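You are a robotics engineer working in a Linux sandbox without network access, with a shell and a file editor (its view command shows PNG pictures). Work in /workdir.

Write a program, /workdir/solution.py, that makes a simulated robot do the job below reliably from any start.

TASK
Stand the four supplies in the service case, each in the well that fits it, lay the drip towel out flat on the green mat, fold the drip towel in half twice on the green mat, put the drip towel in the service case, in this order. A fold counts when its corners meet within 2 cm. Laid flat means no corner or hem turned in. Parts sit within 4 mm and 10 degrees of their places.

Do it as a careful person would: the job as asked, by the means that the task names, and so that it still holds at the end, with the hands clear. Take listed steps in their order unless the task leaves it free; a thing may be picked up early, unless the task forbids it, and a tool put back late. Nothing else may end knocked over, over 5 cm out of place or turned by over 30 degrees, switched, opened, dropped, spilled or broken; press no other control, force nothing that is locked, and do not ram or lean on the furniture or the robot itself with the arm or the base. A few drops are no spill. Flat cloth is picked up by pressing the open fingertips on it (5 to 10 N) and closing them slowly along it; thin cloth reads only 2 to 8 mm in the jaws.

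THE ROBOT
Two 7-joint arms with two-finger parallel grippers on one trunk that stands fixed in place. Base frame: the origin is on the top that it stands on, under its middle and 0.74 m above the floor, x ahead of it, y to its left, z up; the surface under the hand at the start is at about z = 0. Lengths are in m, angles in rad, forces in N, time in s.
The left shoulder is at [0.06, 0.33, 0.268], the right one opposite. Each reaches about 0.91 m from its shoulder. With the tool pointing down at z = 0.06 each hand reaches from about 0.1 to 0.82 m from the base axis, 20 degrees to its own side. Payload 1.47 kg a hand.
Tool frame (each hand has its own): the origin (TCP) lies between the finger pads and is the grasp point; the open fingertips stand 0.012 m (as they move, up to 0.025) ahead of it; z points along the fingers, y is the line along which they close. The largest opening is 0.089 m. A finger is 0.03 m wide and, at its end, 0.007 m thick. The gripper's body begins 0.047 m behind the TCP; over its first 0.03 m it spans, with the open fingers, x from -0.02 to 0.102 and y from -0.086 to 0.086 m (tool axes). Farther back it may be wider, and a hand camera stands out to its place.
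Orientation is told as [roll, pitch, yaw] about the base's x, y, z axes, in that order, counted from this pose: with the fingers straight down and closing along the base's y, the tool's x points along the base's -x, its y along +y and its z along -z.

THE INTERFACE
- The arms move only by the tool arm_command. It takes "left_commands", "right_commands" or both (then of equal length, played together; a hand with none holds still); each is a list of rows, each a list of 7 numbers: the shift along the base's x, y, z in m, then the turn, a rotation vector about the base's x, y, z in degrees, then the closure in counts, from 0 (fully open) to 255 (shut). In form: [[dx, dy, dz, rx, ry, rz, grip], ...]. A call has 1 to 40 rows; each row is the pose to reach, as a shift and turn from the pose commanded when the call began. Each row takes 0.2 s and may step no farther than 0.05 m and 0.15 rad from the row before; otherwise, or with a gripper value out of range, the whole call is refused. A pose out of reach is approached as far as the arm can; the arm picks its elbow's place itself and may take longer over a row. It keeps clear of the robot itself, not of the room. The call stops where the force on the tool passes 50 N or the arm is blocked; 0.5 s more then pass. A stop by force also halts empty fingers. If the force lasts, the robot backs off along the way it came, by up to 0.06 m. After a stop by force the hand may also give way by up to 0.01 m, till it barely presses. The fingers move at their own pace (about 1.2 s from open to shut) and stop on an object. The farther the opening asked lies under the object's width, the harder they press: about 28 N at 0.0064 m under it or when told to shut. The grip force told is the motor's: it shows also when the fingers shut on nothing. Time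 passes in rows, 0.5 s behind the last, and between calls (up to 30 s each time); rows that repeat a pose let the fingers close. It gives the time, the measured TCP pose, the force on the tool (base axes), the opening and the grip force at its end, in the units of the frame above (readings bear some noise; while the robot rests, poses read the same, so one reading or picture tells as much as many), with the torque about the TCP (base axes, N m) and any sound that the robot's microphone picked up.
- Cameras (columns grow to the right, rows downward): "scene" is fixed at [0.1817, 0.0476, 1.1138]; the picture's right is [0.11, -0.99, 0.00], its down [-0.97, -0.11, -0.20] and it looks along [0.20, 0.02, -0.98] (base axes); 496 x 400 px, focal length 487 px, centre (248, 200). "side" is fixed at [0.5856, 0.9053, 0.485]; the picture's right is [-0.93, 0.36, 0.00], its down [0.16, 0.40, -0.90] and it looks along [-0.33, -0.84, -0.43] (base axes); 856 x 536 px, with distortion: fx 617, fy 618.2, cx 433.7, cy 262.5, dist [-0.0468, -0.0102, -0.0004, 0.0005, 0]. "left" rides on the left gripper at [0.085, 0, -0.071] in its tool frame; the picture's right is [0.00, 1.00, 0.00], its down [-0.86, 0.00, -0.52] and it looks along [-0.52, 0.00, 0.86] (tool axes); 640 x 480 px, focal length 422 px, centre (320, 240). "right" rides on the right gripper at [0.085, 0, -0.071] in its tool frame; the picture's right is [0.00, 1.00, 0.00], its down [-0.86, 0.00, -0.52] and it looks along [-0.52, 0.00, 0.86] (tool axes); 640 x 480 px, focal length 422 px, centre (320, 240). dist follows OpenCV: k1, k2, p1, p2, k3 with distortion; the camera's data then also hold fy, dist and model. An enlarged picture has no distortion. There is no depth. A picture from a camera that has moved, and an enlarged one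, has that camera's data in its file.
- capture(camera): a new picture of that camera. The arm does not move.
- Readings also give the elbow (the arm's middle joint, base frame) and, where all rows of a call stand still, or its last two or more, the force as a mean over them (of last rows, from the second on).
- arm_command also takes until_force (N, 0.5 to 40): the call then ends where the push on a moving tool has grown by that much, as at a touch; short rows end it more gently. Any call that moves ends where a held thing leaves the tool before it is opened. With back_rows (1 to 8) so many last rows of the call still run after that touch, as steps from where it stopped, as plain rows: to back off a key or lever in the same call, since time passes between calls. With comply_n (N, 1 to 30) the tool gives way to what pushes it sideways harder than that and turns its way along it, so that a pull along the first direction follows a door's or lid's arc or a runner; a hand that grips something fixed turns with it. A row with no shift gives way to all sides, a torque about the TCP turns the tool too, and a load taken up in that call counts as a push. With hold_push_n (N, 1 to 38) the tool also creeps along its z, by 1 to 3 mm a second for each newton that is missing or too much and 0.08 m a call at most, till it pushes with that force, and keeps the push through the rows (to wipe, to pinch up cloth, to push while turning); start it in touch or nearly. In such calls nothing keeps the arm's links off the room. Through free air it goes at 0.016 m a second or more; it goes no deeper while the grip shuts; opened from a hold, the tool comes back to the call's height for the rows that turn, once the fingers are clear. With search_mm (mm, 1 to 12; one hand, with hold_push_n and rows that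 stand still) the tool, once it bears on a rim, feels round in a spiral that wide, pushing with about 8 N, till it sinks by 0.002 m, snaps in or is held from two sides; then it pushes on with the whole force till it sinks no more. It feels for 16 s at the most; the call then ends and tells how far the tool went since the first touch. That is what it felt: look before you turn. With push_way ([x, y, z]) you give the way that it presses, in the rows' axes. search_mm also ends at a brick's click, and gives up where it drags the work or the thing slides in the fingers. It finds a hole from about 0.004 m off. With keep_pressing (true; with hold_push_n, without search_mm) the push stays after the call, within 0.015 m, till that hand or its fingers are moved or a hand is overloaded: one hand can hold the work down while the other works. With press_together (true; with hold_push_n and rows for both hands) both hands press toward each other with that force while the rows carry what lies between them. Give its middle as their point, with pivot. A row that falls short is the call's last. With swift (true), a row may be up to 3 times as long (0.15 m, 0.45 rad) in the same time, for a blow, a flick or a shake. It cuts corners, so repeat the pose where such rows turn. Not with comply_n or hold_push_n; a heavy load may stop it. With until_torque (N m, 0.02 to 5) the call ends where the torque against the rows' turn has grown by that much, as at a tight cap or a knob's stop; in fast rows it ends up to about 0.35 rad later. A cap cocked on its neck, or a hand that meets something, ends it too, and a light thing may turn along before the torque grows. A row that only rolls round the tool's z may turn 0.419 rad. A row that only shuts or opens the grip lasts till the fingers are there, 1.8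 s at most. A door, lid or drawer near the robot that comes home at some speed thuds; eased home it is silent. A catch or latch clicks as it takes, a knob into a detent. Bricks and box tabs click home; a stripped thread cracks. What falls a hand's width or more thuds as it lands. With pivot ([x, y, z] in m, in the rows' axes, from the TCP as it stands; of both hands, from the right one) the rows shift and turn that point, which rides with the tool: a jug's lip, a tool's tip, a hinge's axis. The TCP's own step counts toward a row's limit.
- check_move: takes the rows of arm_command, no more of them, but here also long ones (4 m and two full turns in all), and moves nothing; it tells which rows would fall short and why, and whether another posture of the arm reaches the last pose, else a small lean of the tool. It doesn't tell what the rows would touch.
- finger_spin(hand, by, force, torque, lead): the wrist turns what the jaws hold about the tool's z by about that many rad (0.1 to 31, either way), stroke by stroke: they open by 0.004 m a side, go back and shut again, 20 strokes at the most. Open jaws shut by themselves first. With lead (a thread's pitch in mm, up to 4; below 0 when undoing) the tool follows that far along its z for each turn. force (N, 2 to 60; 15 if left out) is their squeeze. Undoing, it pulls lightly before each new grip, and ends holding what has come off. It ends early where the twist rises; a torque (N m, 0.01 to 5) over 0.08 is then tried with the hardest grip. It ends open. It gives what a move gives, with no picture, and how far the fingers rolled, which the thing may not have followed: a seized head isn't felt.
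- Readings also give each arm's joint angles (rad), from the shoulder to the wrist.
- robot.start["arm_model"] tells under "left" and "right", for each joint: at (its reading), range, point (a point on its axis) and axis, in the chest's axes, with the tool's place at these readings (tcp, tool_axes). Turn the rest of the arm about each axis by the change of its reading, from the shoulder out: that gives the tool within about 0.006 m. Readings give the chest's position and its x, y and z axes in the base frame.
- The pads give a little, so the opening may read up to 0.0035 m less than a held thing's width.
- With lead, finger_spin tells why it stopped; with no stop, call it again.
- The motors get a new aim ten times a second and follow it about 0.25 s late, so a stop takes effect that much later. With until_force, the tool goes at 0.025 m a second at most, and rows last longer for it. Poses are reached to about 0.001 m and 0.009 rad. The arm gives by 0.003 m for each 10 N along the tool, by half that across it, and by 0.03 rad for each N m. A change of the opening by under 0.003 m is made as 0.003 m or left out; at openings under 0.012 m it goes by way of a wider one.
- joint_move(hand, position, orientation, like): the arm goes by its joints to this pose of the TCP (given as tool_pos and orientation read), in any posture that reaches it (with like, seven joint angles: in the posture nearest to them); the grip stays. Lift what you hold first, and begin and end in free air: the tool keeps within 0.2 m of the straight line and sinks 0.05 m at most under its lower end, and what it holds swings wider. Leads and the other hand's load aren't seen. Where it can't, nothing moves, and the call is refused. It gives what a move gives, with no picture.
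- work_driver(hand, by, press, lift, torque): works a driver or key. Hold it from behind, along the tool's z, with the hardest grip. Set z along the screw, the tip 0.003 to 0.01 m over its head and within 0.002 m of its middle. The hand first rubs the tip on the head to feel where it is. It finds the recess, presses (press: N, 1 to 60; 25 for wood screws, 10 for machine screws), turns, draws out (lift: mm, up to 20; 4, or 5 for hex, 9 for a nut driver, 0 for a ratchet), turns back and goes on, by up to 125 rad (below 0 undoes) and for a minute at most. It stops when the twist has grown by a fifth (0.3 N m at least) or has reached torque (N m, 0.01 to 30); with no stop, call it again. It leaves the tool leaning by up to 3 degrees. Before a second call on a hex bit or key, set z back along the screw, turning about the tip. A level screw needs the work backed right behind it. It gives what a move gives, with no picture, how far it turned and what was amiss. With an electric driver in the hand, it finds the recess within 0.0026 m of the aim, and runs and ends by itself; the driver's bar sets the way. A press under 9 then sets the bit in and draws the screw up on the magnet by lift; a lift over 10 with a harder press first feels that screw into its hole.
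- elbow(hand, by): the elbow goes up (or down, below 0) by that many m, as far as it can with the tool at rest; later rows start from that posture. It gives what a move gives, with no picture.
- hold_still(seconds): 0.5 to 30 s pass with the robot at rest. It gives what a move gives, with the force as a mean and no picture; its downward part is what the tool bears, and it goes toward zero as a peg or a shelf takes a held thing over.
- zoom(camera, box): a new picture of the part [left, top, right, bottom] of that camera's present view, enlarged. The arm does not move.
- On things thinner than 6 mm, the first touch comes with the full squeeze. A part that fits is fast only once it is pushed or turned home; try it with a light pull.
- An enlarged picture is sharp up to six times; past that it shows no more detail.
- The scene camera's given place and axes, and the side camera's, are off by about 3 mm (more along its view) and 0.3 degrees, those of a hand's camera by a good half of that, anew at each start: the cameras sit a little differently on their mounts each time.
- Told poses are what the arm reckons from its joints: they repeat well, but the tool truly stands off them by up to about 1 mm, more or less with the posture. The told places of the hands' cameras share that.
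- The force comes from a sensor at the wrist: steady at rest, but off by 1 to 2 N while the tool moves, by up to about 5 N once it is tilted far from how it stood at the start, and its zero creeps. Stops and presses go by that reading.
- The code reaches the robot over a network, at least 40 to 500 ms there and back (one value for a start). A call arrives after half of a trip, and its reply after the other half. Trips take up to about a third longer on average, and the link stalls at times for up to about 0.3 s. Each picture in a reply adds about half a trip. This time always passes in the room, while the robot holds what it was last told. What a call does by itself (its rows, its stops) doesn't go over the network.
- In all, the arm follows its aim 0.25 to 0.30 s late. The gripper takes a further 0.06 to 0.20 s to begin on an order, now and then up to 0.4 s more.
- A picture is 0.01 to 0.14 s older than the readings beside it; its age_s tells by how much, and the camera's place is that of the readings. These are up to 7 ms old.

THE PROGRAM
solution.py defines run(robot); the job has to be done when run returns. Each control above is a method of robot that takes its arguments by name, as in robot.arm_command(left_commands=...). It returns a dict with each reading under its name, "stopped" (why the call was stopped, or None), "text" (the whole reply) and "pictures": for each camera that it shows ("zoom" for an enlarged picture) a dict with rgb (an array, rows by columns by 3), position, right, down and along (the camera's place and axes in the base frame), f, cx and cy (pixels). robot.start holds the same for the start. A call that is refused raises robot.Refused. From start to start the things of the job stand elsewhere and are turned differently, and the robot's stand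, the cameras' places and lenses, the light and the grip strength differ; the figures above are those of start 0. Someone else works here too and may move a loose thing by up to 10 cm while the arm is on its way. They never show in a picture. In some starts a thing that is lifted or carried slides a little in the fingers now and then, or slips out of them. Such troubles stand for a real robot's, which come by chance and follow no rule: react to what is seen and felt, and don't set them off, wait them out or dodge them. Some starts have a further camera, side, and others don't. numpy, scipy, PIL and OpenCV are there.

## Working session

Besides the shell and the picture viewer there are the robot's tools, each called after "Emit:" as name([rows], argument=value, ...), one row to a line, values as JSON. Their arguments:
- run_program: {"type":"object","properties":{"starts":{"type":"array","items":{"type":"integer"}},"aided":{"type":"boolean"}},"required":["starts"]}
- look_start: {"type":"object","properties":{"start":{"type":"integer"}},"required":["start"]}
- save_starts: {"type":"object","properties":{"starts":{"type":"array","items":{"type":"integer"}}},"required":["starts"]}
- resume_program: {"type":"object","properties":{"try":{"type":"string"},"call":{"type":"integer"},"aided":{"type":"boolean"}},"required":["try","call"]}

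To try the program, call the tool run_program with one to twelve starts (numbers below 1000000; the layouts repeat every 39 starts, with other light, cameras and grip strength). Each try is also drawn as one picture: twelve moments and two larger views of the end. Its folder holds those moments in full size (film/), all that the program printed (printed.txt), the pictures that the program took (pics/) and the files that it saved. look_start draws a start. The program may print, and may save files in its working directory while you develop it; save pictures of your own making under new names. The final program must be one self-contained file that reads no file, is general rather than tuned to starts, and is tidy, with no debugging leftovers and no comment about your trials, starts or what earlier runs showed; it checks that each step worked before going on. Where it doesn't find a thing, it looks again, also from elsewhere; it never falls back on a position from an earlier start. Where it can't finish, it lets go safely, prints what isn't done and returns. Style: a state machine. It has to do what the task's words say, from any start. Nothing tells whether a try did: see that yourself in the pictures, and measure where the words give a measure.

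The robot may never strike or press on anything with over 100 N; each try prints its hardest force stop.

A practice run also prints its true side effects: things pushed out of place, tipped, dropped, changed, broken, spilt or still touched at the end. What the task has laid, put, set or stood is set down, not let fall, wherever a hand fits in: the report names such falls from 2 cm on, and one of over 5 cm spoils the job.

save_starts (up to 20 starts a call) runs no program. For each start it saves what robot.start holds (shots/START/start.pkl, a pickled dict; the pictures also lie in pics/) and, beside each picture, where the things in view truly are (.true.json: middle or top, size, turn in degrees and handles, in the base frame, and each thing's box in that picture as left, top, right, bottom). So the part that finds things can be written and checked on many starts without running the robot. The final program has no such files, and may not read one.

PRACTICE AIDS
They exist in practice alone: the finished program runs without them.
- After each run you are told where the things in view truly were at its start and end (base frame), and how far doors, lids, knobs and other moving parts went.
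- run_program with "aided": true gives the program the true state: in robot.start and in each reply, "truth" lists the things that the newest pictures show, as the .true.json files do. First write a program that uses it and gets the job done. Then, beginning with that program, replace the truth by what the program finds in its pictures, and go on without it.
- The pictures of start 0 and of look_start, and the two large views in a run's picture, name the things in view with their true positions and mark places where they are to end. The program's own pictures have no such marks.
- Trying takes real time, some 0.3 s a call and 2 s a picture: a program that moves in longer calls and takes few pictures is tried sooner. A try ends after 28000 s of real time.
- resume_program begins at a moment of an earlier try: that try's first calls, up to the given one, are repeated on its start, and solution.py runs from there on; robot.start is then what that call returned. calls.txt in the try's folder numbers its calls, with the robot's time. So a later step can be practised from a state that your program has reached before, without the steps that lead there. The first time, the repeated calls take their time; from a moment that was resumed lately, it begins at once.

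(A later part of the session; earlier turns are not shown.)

```bash
cd /workdir && cat dev/rp.py; cat dev/sum2.py; cat dev/st.py; cat dev/qt.py
```

```text
"""replay inspections of an unaided run: rp.py RUNDIR -> montage + metrics"""
import sys,glob,re,json,os,pickle
sys.path.insert(0,'/workdir/dev')
import core
from core import *
core.log=lambda *a:None
def view_of(f,mount=None):
    d=json.load(open(f[:-4]+'.json')); d['rgb']=cv2.imread(f)[...,::-1]; v=View(d)
    s,c=np.sin(CAMERA_PITCH),np.cos(CAMERA_PITCH)
    A=np.array([[0,1,0],[-c,0,-s],[-s,0,c]]); R=Rotation.from_matrix(v.axes.T@A).as_matrix(); pose=Pose(v.eye-R@CAMERA_MOUNT,R)
    if mount is not None: v=v.remounted(mount)
    v.mask_fingers(pose,0.0887); return v
class FB:
    def __init__(s): s.obstacles={}
def setup(d):
    fs=sorted((int(os.path.basename(f).split('_')[0]),f) for f in glob.glob(d+'/pics/*.png') if f.endswith(('left.png','right.png')))
    fs=[x for x in fs if x[0]>0]
    cache=d+'/cal.pkl'
    if os.path.exists(cache): mounts,mat=pickle.load(open(cache,'rb'))
    else:
        looks={h:[view_of(f) for n,f in fs[:6] if f.endswith(h+'.png')] for h in HANDS}
        mounts,mat=calibrate(looks,find_mat([looks[h][0] for h in HANDS])); pickle.dump((mounts,tuple(mat)),open(cache,'wb'))
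    mat=Square(*mat); w=TowelWork(FB()); w.mat=mat
    fs=fs[6:]; ev=[]; i=0
    while i<len(fs):
        if i+1<len(fs) and fs[i+1][0]==fs[i][0]+1 and fs[i+1][1].endswith('right.png'): ev.append((fs[i][0],[fs[i][1],fs[i+1][1]])); i+=2
        else: ev.append((fs[i][0],[fs[i][1]])); i+=1
    first=[k for k,e in enumerate(ev) if len(e[1])==2][0]
    return w,mounts,ev[first:]
def views_of(files,mounts): return [view_of(f,mounts['left' if f.endswith('left.png') else 'right']) for f in files]
def topview(vs,c,r=0.22,cell=0.0018):
    g=np.arange(r,-r,-cell); P=np.dstack([c[0]+g[:,None]+0*g,c[1]+g+0*g[:,None],np.full((len(g),len(g)),0.003)])
    acc=np.zeros(P.shape,np.float32); wt=np.zeros(P.shape[:2],np.float32)
    for v in vs: k=v.sees(P); acc+=v.sample(v.rgb,P)*k[...,None]; wt+=k
    return np.ascontiguousarray((acc/np.maximum(wt,1)[...,None]).astype(np.uint8)[...,::-1])
def metrics(o):
    gaps=np.linalg.norm(o.points[:,None]-o.box.corners(),axis=2).min(0)
    return o.area/TOWEL**2,o.box.size*1000,gaps*1000,-o.box.beyond(o.points).min()*1000
if __name__=='__main__':
    d=sys.argv[1]; w,mounts,ev=setup(d); ims=[]; folds=None; lines=[]
    for n,files in ev:
        vs=views_of(files,mounts)
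        try: o,whole=w.outline(vs)
        except Setback: o=None
        if len(files)==1:
            if o is None or not whole or abs(o.area/TOWEL**2-0.27)>0.06 or w.mat.beyond(o.centre)<0: continue
            a,s,g,dn=metrics(o); t=f'CASE {s.round()} g{g.round()} d{dn:.0f} L{sharpest_line(vs[0],o):.1f}'; lab='case'; folds=None
            im=topview(vs,o.centre,0.11,0.0009)
        elif o is None: t='none'; lab='none'; im=topview(vs,w.mat.centre)
        else:
            a,s,g,dn=metrics(o); off=w.mat.beyond(o.points).max(); on=off<0.008
            if on and a>0.967 and o.fills(vec(TOWEL,TOWEL),0.006,0.014,0.0165): folds=0
            elif on and folds in(0,1) and o.fills(STRIP_SIZE,0.006,0.008,0.019): folds=1
            elif on and folds in(1,2) and o.fills(FOLDED_SIZE,0.008,(0.008,0.0125),0.0138): folds=2
            else: folds=None
            t=f'{a:.3f} {s.round()} g{g.round()} d{dn:.0f} off{off*1000:.0f} -> {folds}'; lab=f'{a:.2f} {folds if folds is not None else ""}'
            im=topview(vs,w.mat.centre) if a>0.3 or w.mat.beyond(o.centre)>0 else topview(vs,o.centre,0.11,0.0009)
        im=cv2.resize(im,(244,244)); cv2.putText(im,f'{n} {lab}',(3,16),0,0.55,(0,0,255),2); ims.append(im); lines.append(f'{n}: {t}')
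    if len(sys.argv)>2: print('\n'.join(lines))
    open(d+'/rp.txt','w').write('\n'.join(lines)+'\n')
    for k in range(0,len(ims),40):
        part=ims[k:k+40]; part+=[0*ims[0]]*(-len(part)%8)
        cv2.imwrite(f'{d}/rp{k//40}.png',np.vstack([np.hstack(part[i:i+8]) for i in range(0,len(part),8)]))
import sys,glob,re,json,numpy as np
RUN=sys.argv[1]
def sp(l):
    C=np.array(json.loads(l[l.index('[['):])); d=sorted(np.hypot(*(C[i]-C[j])) for i in range(4) for j in range(i)); lo=float(l.split(' top')[0].split()[-1])
    return lo,d
for d in sorted(glob.glob(f'/workdir/runs/{RUN}_start*/'),key=lambda d:int(d.split('start')[-1].strip('/'))):
    out=[]; st=None; sup=''
    for l in open(d+'log.txt'):
        l=l.rstrip()
        if l.startswith('STATE'): st=l.split()[1]
        if l.startswith('variant'): out.append(l[8:].replace("'",'').replace(' ',''))
        elif l.startswith('SUPPLIES'): sup=l
        elif l.startswith('searched'): out.append('srch')
        elif l.startswith('SETBACK'): out.append('<'+l[8:60]+'>')
        elif l.startswith('act'): out.append(l.split()[1])
        elif l.startswith('spread plan'): out.append('['+' '.join(l.split()[2:])+']')
        elif l.startswith('pinched') and st in('FOLD_AGAIN','STOW'): out.append('w%.0f'%(1e4*w))
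        elif l.startswith(('towel ','stowed ','  st ')) and '[[' in l:
            lo,dd=sp(l); tag=l.split()[1]+':' if l.startswith('  st') else ''
            if l.startswith('  st a'): continue
            out.append(f'{tag}{lo}' if lo>0.6 and not tag else f'{tag}S{dd[1]:.0f}' if lo>0.4 and not tag else f'{tag}Q{dd[-1]:.0f}')
        elif l.startswith(('Traceback','  File')) or 'Error' in l[:30]: out.append('!!'+l[:80])
        elif 'STOP' in l and 'until' not in l: out.append('!'+st+':'+l.split('STOP')[1][:40])
        m=re.search(r' w=([\d.]+)',l)
        if m: w=float(m.group(1))
    t=re.findall(r'\[(\d+)\.\d/(\d+)\]',open(d+'log.txt').read())[-1]
    print('==',d.split('start')[-1].strip('/'),t,' '.join(out))
    if len(sys.argv)>2: print('    ',sup)
import sys,glob,re,json,numpy as np
from scipy.spatial.transform import Rotation as R
def C(l): return np.array(json.loads(l[l.index('[['):]),float)
def hand(l):
    m=re.search(r'\| l \[([^\]]*)\] \[([^\]]*)\] F=\[([^\]]*)\] w=(\S+) g=(\S+)',l)
    return np.array(m[1].split(),float),np.array(m[2].split(),float),float(m[4]),float(m[5])
def frame(l,c):
    p,o,_,_=hand(l); y=R.from_euler('xyz',o).as_matrix()[:2,1]; y/=np.hypot(*y); d=c.mean(0)-p[:2]*1000
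    y*=np.sign(y@d); x=np.array([-y[1],y[0]]); x*=np.sign(x@d); return np.array([y,x]).T
Q=lambda c:max(np.hypot(*(a-b)) for a in c for b in c)
for RUN in sys.argv[1].split(','):
  for d in sorted(glob.glob(f'/workdir/runs/{RUN}_start*/')):
    try: L=open(d+'log.txt').read().split('\n')
    except: continue
    for i,l in enumerate(L):
        if not l.startswith('act stow'): continue
        try:
            b=[x for x in L[:i] if x.startswith('towel ') and '[[' in x][-1]
            j=next(k for k in range(i,len(L)) if L[k].startswith(('stowed','SETBACK','END')))
            seg=[x for x in L[i:j] if 'arm_c' in x and '| l' in x]
            sc=next(k for k,x in enumerate(seg) if 'hold_push' in x)
            head=f"{RUN} {d.split('start')[-1][:-1]:>7} op{hand(seg[sc-1])[2]*1e3:.0f} w"+'/'.join('%.0f'%(hand(x)[2]*1e4) for x in seg[sc:sc+3])+' g%2.0f'%hand(seg[sc+1])[3]
            if not L[j].startswith('stowed') or '[[' not in L[j]: print(head,L[j][:60]); continue
            rel=max(k for k,x in enumerate(seg) if hand(x)[2]<0.008); head+=' end%.0f'%(hand(seg[rel])[2]*1e4)
            c0,c1=C(b),C(L[j]); F0,F1=frame(seg[sc],c0),frame(seg[rel],c1)
            u0,u1=c0@F0,c1@F1
            z=np.array(json.loads(re.search(r' z (\[[^\]]*\])',L[j])[1]))+np.array(json.loads(re.search(r' z (\[[^\]]*\])',b)[1]))
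            k=min(range(4),key=lambda k:u0[k,0]+u0[(k+1)%4,0]); outer=sorted([k,(k+1)%4],key=lambda k:z[k]); inner=[(k+2)%4,(k+3)%4]
            f=lambda u:' '.join('%+3.0f,%+3.0f'%tuple(u[k]-u[inner].mean(0)) for k in outer)
            turn=np.degrees(np.arctan2(np.linalg.det([F0[:,0],F1[:,0]]),F0[:,0]@F1[:,0]))
            ry=R.from_euler('xyz',hand(seg[rel])[1]).as_matrix()[:2,2]
            print(head,f"Q{Q(c0):2.0f}->{Q(c1):2.0f} bot,top {f(u0)} -> {f(u1)} turn{turn:4.0f} open@{'L' if np.linalg.det(F0)<0 else 'R'} lead{-ry@F1[:,0]:.2f}",b.split()[3])
        except Exception as e: print(d,'?',repr(e)[:80])
import sys,re,glob,numpy as np
R=[]
for f in sorted(sum([glob.glob(f'runs/{r}_start*/log.txt') for r in sys.argv[2:]],[])):
    L=open(f).read().split('\n'); prev=None
    for i,l in enumerate(L):
        if l.startswith('STATE') and l.split()[1]!='INSPECT': prev=l.split()[1]
        if l.startswith('towel ') and ' d [' in l and prev==sys.argv[1]:
            d=sorted(eval(re.search(r' d (\[[^\]]*\])',l)[1])); q=d[-1] if prev!='FOLD_ONCE' else d[1]
            F=[x for x in L[i+1:i+5] if x.startswith('fills')]
            if F and q<60:
                n=[float(x) for x in re.findall(r'-?\d+\.\d*(?:e-?\d+)?',F[-1])]
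                R.append((q,f[5:20],re.search(r' z (\[[^\]]*\])',l)[1],[round(1000*x) for x in n]))
for r in sorted(R): print(*r)
```

```bash
cd /workdir && python3 dev/st.py 040,041,042,043,044 2>&1 | cut -c1-200; grep -n "RELEASE_ROOM" src/*.py | head; sed -n 60,125p src/a_geometry.py
```

```text
041  251166 op35 w53/28 g28 SETBACK the fingers did not catch all layers cleanly
041  333845 op36 w44/44/44 g28 end44 Q11-> 8 bot,top  -5, +5  -6, +5 ->  -5, +3  -0, +3 turn -84 open@L lead0.00 0.019
041  401247 op35 w61/25 g27 SETBACK the fingers did not catch all layers cleanly
041  401247 op30 w58/25 g28 SETBACK the fingers did not catch all layers cleanly
041  401247 op39 w68/40/40 g28 end40 Q15->12 bot,top -12, +8 -12, +4 -> -10, +5  -6, -0 turn -86 open@L lead0.00 0.018
041  463557 op35 w36/25 g28 SETBACK the fingers did not catch all layers cleanly
/workdir/runs/041_start463557/ ? IndexError('list index out of range')
041  525917 op35 w43/43/43 g28 end43 Q15->11 bot,top -11, +8  -4, +3 ->  -8, +6  -2, -1 turn -96 open@L lead0.00 0.014
041  529139 op36 w45/39/39 g23 end39 Q14->10 bot,top  -8, +6  -5, +1 ->  -7, +0  +2, -4 turn -72 open@L lead-0.29 0.022
041  531812 op35 w61/45/45 g 4 end45 Q15->35 bot,top -14, +3  -5, +2 -> -11, +1 -28,+20 turn -88 open@R lead0.06 0.018
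041  745776 op35 w43/43/43 g28 end43 Q16->11 bot,top -12, +9  -9, +2 ->  -8, +5  -7, -1 turn -56 open@L lead-0.16 0.018
041  920957 op36 w68/42/42 g28 end42 Q13-> 7 bot,top  -8, +1 -11, +6 ->  -6, -3  -5, +2 turn -84 open@L lead0.04 0.019
042  150072 op40 w70/48/48 g19 end48 Q10-> 4 bot,top  -9, +1  -1, +3 ->  -4, +1  +0, +1 turn -73 open@L lead0.02 0.014
042  181302 op40 w42/42/34 g28 end34 Q11->15 bot,top  -6, +2  -9, +6 ->  -5, +1 -14, +1 turn -96 open@R lead-0.34 0.017
042  324273 op40 w36/36/36 g 5 end36 Q 8->22 bot,top  -8, +0  -7, +3 ->  -2, +0 -19, +9 turn -72 open@R lead-0.38 0.018
042  351946 op40 w68/47/47 g28 end47 Q10->11 bot,top -10, -1  -5, +4 ->  -8, -1  -9, +5 turn -55 open@L lead-0.44 0.016
042   70974 op40 w40/40/40 g 5 end40 Q15->23 bot,top  -7, -1 -10, +8 ->  -2, -2 -19,+13 turn -99 open@L lead-0.18 0.021
042  793640 op40 w36/36/32 g28 end32 Q13->28 bot,top -11, +6  -6, +7 ->  -2, +3 -20,+16 turn -75 open@L lead0.00 0.017
042  856153 op40 w72/40/40 g28 end40 Q19->10 bot,top -17, +6  -8, +6 ->  -9, +1  -0, +2 turn -96 open@L lead-0.34 0.027
/workdir/runs/042_start856153/ ? IndexError('list index out of range')
042  903810 op40 w43/41/41 g28 end41 Q13->12 bot,top  -9, +7  -6, +7 ->  -9, +6 -11, +3 turn -40 open@L lead-0.28 0.022
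043  179784 op38 w127/127/48 g 0 end43 Q17->12 bot,top -13,+10  -9, +6 -> -10, +5  -6, +1 turn -97 open@L lead-0.19 0.018
043  282234 op38 w119/115/43 g 0 end40 Q12-> 9 bot,top  -8, +4 -10, +6 ->  -8, +3  -3, +2 turn -13 open@R lead-0.14 0.017
043  282234 op41 w122/115/36 g 0 end32 Q22->25 bot,top -10, +5 -18, +7 ->  -3, +4 -22, +7 turn -97 open@R lead-0.34 0.02
043  349946 op38 w125/125/48 g 0 end48 Q13-> 7 bot,top  -6, +4 -10, +8 ->  -4, +2  -3, +3 turn -87 open@L lead0.00 0.017
043  349946 op41 w125/112/40 g 0 end32 Q13->27 bot,top  -5, -4  -9, +9 ->  -1, -2 -23,+13 turn -93 open@R lead0.00 0.017
043  446570 op38 w127/127/51 g 0 end47 Q12->11 bot,top  -8, +4  -2, +1 ->  -8, +3  -2, -3 turn -94 open@R lead0.00 0.014
043  663555 op38 w137/132/36 g 0 end36 Q 8->24 bot,top  -5, -0  -5, +4 ->  -0, +0 -22, +7 turn -93 open@R lead0.02 0.019
043  689817 op38 w141/117/57 g 0 end51 Q 9-> 8 bot,top  -6, +5  -7, +3 ->  -6, +4  -3, -1 turn -36 open@L lead0.00 0.02
043  689817 op41 w132/129/36 g 1 end36 Q10->21 bot,top  -5, +4  -7, +5 ->  -2, +4 -18, +8 turn -49 open@R lead-0.28 0.023
043  747335 op38 w105/93/51 g 2 end48 Q11->26 bot,top -10, +3  -4, +4 ->  -7, +1 -20,+16 turn -45 open@L lead-0.20 0.018
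043  790955 op38 w131/120/48 g 0 end45 Q13->20 bot,top -10, +2  -3, -1 ->  -6, +3 -17, +7 turn-108 open@L lead0.00 0.018
043  804766 op38 w145/132/7 g 0 SETBACK the fingers did not catch all layers cleanly
043  804766 op41 w149/135/76 g 3 SETBACK the fingers did not catch all layers cleanly
043  804766 op36 w135/129/33 g 2 SETBACK the fingers did not catch all layers cleanly
043  828803 op38 w144/132/32 g 1 SETBACK the fingers did not catch all layers cleanly
043  828803 op41 w140/124/52 g 3 end44 Q16->17 bot,top -14, +8 -10, +8 -> -10, +7 -16, +2 turn -84 open@L lead0.00 0.027
043  898339 op38 w132/125/50 g 1 end43 Q15->17 bot,top -12, +5  -8, +4 -> -11, +5 -15, -3 turn -52 open@R lead-0.31 0.015
043  947609 op38 w134/128/38 g 0 end35 Q14->19 bot,top -13, -1  -6, +2 -> -12, -2 -16, +9 turn -86 open@R lead-0.29 0.013
src/f_supplies.py:137:RELEASE_ROOM = 0.008
src/f_supplies.py:265:            places = self.tool_poses(supply, supply.well(self.case), supply.grasp(pitch), RELEASE_ROOM)
src/f_supplies.py:328:        body.grip(["left"], closure(supply.width + RELEASE_ROOM))
src/f_supplies.py:340:        body.grip(["left"], closure(supply.width + RELEASE_ROOM))
src/h_job.py:85:                    body.grip([hand], closure(max(body.opening(hand) + RELEASE_ROOM, 0.025)))

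def turn(rotvec):
    return Rotation.from_rotvec(rotvec).as_matrix()


def rotvec_between(start, end):
    return Rotation.from_matrix(end @ start.T).as_rotvec()


FINGERS_DOWN = np.diag([-1.0, 1.0, -1.0])


class Pose(NamedTuple):
    p: np.ndarray
    R: np.ndarray

    def shifted(self, shift):
        return Pose(self.p + shift, self.R)

    def raised(self, height):
        return Pose(self.p + height * UP, self.R)

    def at_height(self, z):
        return Pose(at(self.p, z), self.R)

    def spun(self, angle):
        return Pose(self.p, turn(angle * UP) @ self.R)

    def place(self, points):
        return self.p + points @ self.R.T

    def local(self, points):
        return (points - self.p) @ self.R

    def times(self, other):
        return Pose(self.place(other.p), self.R @ other.R)

    def inverse(self):
        return Pose(-self.p @ self.R, self.R.T)

    def toward(self, other, share):
        spin = turn(share * rotvec_between(self.R, other.R))
        return Pose(self.p + share * (other.p - self.p), spin @ self.R)


def upright(point, yaw):
    return Pose(np.asarray(point, float), turn(yaw * UP))


def tool(point, yaw, lean=(0.0, 0.0)):
    """Fingers down, closing across `yaw`; the wrist leans along `lean` by its length in rad."""
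    tilt = turn(vec(-lean[1], lean[0], 0.0))
    return Pose(np.asarray(point, float), tilt @ turn(yaw * UP) @ FINGERS_DOWN)


def subdivide(paths, step, turn_step=0.14):
    """Cuts the hands' waypoint lists, which are equally long, into rows that run together."""
    rows = {hand: [path[0]] for hand, path in paths.items()}
    for i in range(1, len(next(iter(paths.values())))):
        legs = [(path[i - 1], path[i]) for path in paths.values()]
        count = max(max(norm(b.p - a.p) / step, norm(rotvec_between(a.R, b.R)) / turn_step)
                    for a, b in legs)
        count = max(1, int(np.ceil(count)))
        for hand, (a, b) in zip(paths, legs):
            rows[hand] += [a.toward(b, k / count) for k in range(1, count + 1)]
    return rows
```

```bash
cd /workdir && for s in 153782 66124; do echo == $s; f=runs/045_start$s/calls.txt; head -3 $f; done; sed -n 493,512p runs/045_start153782/calls.txt | cut -c1-260; sed -n 285,305p runs/045_start66124/calls.txt | cut -c1-260
```

```text
== 153782
1 0.3 s capture
2 3.5 s joint_move
3 6.5 s joint_move
== 66124
1 0.1 s capture
2 7.0 s joint_move
3 9.9 s joint_move
493 1246.0 s arm_command
494 1247.9 s arm_command
495 1250.8 s arm_command
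496 1252.1 s arm_command
497 1257.8 s arm_command
498 1263.2 s arm_command
499 1264.9 s arm_command
500 1266.6 s arm_command
501 1268.7 s joint_move
502 1271.0 s joint_move
503 1273.2 s arm_command
504 1274.6 s hold_still
505 1274.9 s capture
506 1275.4 s capture
507 1280.4 s joint_move
508 1284.7 s joint_move
509 1286.4 s arm_command
510 1288.3 s arm_command
511 1295.2 s arm_command
512 1296.7 s arm_command
285 632.9 s joint_move
286 634.7 s arm_command
287 636.4 s arm_command
288 639.1 s arm_command
289 640.2 s arm_command
290 645.5 s arm_command
291 649.9 s arm_command
292 652.3 s arm_command
293 654.8 s arm_command
294 659.6 s joint_move
295 663.8 s joint_move
296 665.8 s arm_command
297 666.9 s hold_still
298 667.1 s capture
299 667.4 s capture
300 671.9 s joint_move
301 673.6 s joint_move
302 675.8 s joint_move
303 678.3 s joint_move
304 680.1 s arm_command
305 682.0 s arm_command
```

```bash
cd /workdir && cat dev/cs.py; python3 dev/cs.py 965774:279 965774:297 965774:654 965774:676 153782:1167 153782:1184 66124:679 66124:701
```

```text
import sys; sys.path.insert(0,'/workdir/dev')
from rp import *
ims=[]
for a in sys.argv[1:]:
    S,n=a.split(':'); d=f'/workdir/runs/{S if "_" in S else "045_start"+S}'; w,mounts,ev=setup(d); files=dict(ev)[int(n)]
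    vs=views_of(files,mounts); o,_=w.outline(vs); im=topview(vs[:1],o.centre,0.14,0.00058); im=cv2.resize(im,(480,480)); cv2.putText(im,a,(3,18),0,0.6,(0,0,255),2); ims.append(im)
ims+=[0*ims[0]]*(-len(ims)%4)
cv2.imwrite('/workdir/dev/m0.png',np.vstack([np.hstack(ims[i:i+4]) for i in range(0,len(ims),4)]))
```

View /workdir/dev/m0.png

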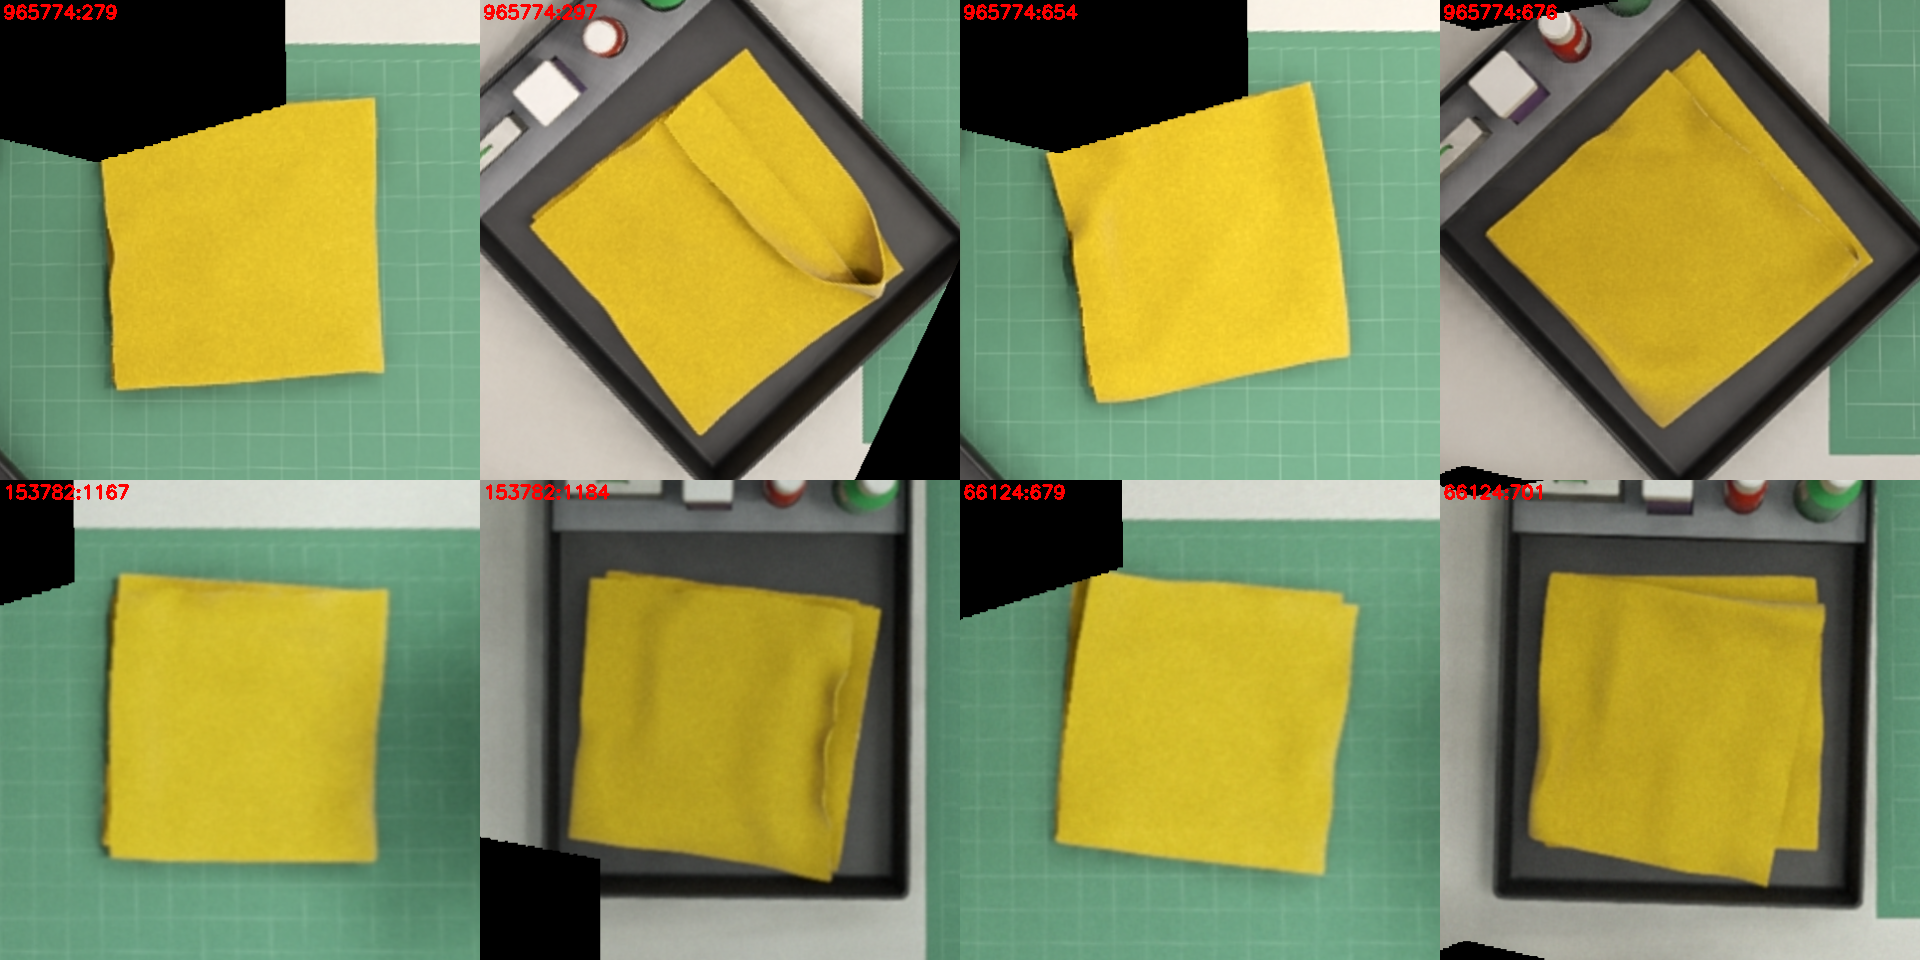

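```bash
cd /workdir && grep -n "def corners" -A8 src/d_vision.py; grep -n "class Outline" -A62 src/d_vision.py; for r in 040 041 042 043; do python3 dev/sum2.py $r | grep -oE "0\.9[0-9]* \[[^]]*\]( \[[^]]*\])* spread (<[^>]*> )?[0-9.]+" ; done | head -70
```

```text
130:    def corners(self):
131-        a, b = self.size / 2
132-        return np.array([self.place(*c) for c in ((a, b), (-a, b), (-a, -b), (a, -b))])
133-
134-    def beyond(self, points):
135-        """How far the points lie outside; below zero inside."""
136-        return (np.abs(self.local(points)) - self.size / 2).max(-1)
137-
138-    def wall_balls(self, height):
232:class Outline:
233-    """The towel's rim seen from above, anticlockwise, with a point every SPACING."""
234-    SPACING = 0.002
235-
236-    def __init__(self, blob):
237-        contours = cv2.findContours(blob, cv2.RETR_EXTERNAL, cv2.CHAIN_APPROX_NONE)[0]
238-        rim = ndimage.gaussian_filter1d(from_map(max(contours, key=len)), 1.2, axis=0, mode="wrap")
239-        if cv2.contourArea(np.float32(rim), oriented=True) < 0:
240-            rim = rim[::-1]
241-        rim = np.vstack([rim, rim[:1]])
242-        run = np.r_[0, np.cumsum(np.linalg.norm(np.diff(rim, axis=0), axis=1))]
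243-        steps = np.arange(0, run[-1], self.SPACING)
244-        self.points = np.column_stack([np.interp(steps, run, rim[:, k]) for k in (0, 1)])
245-        self.area = float(cv2.contourArea(np.float32(self.points)))
246-        self.centre = MAP_CORNER + np.array(ndimage.center_of_mass(blob)) * MAP_CELL
247-        self.box = Square.around(self.points)
248-
249-    def covers(self, point):
250-        return cv2.pointPolygonTest(np.float32(self.points), tuple(point), False) > 0
251-
252-    def hem(self, index, sense):
253-        """Direction of the rim as it leaves a point, forward or backward."""
254-        near = self.points[(index + sense * np.arange(4, 21)) % len(self.points)]
255-        way = np.linalg.svd(near - near.mean(0))[2][0]
256-        return way * np.sign(way @ (near[-1] - near[0]))
257-
258-    def bends(self, span):
259-        steps = round(span / self.SPACING)
260-        before = self.points - np.roll(self.points, steps, 0)
261-        after = np.roll(self.points, -steps, 0) - self.points
262-        return wrap(np.arctan2(after[:, 1], after[:, 0]) - np.arctan2(before[:, 1], before[:, 0]))
263-
264-    def tips(self):
265-        """The points at which two straight pieces of the rim meet at a right angle or so, or more sharply."""
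266-        bends = self.bends(0.026)
267-        peaks = (bends == ndimage.maximum_filter1d(bends, 19, mode="wrap")) & (bends > np.radians(45))
268-        return [self.points[i] for i in np.flatnonzero(peaks) if self.hem(i, 1) @ self.hem(i, -1) > np.cos(2.0)]
269-
270-    def fills(self, size, short, over, notch):
271-        """Tells if this is a rectangle of about this size, with no deeper notch at a corner or in a side."""
272-        excess = self.box.size - size
273-        gaps = np.linalg.norm(self.points[:, None] - self.box.corners(), axis=2).min(0)
274-        dbg('fills', excess, gaps, -self.box.beyond(self.points).min())
275-        return -short < excess.min() and (excess < over).all() and max(*gaps, -self.box.beyond(self.points).min()) < notch
276-
277-
278-def sharpest_line(view, outline):
279-    """How much the sharpest line well inside the outline stands out from the weave."""
280-    cells = np.moveaxis(np.mgrid[-0.11:0.11:0.001, -0.11:0.11:0.001], 0, -1)
281-    points = np.dstack([outline.centre + cells, np.full(cells.shape[:2], 0.003)])
282-    cloth = ndimage.binary_fill_holes(view.sample(yellow(view.rgb), points) > 0.5)
283-    inner = ndimage.binary_erosion(cloth, iterations=20)
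284-    light = np.log(view.sample(np.float32(view.rgb), points).sum(2) + 10)
285-    light, lines = np.where(cloth, light, light[inner].mean()), []
286-    for angle in np.radians(np.arange(0, 180, 10)):
287-        a, b = np.moveaxis(Square(vec(0, 0), angle, None).local(np.moveaxis(np.mgrid[-24:25, -24:25], 0, -1)), -1, 0)
288-        step = np.exp(-a ** 2 / 162) * b * (np.exp(-b ** 2 / 2) - np.exp(-b ** 2 / 12.5) / 15.6)
289-        ridge = np.exp(-a ** 2 / 162 - b ** 2 / 2.88) * (1 - b ** 2 / 1.44)
290-        lines.append(np.hypot(*(cv2.filter2D(light, -1, (k - k.mean()) / np.abs(k).sum()) for k in (step, ridge))))
291-    lines = np.max(lines, axis=0)[inner]
292-    return lines.max() / np.median(lines)
0.95 [-0.06 Tf 3 4.4] spread 0.99
0.95 [0.42 Tf -94 2.5] spread 0.95
0.96 [-0.04 Tf 0 4.5] spread 0.97
0.94 [0.27 Tf -3 1.9] spread 1.0
0.9 [0.61 Tf 83 1000.0] [0.74 Tf -6 2.0] spread 0.99
0.96 [0.18 Tf 85 8.5] spread <the left arm cannot go there> 0.96
0.95 [-0.15 Tf -1 1.7] spread 0.98
0.95 [0.07 Tf 2 1.8] spread 1.0
0.91 [-0.01 Tf -8 1.6] spread 0.97
0.98 [0.41 Tf -89 8.9] spread 0.98
0.91 [-0.14 Tf 1 4.2] spread 0.98
0.96 [0.42 Tf -8 4.7] spread 0.98
0.9 [0.33 Tf 0 1.9] spread 0.88
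0.93 [0.38 Tf -4 1.8] spread 0.98
0.95 [-0.01 Tf 1 4.3] spread 0.98
0.94 [-0.07 Tf 1 2.1] spread 0.98
0.97 [-0.12 Tf 6 4.4] spread 0.9
0.94 [0.42 Tf -91 7.8] spread 0.96
0.96 [0.26 Tf -92 4.5] spread 0.98
0.95 [0.44 Tf -5 5.7] spread 1.0
0.97 [0.01 Tf -3 2.0] spread 0.97
0.96 [0.07 Tf -9 4.3] spread 0.98
0.91 [0.68 Tf 4 4.9] spread 0.98
0.96 [0.26 Tf 81 1000.0] [0.42 Tf -9 1.2] spread 0.97
0.98 [-0.12 Tf 2 1.8] spread 0.97
0.99 [0.29 Tn 7 5.9] spread 0.99
0.96 [-0.01 Tf -5 4.4] spread 0.97
0.96 [0.36 Tf 4 4.0] spread 0.98
0.92 [0.42 Tf 9 1.3] spread 0.94
```

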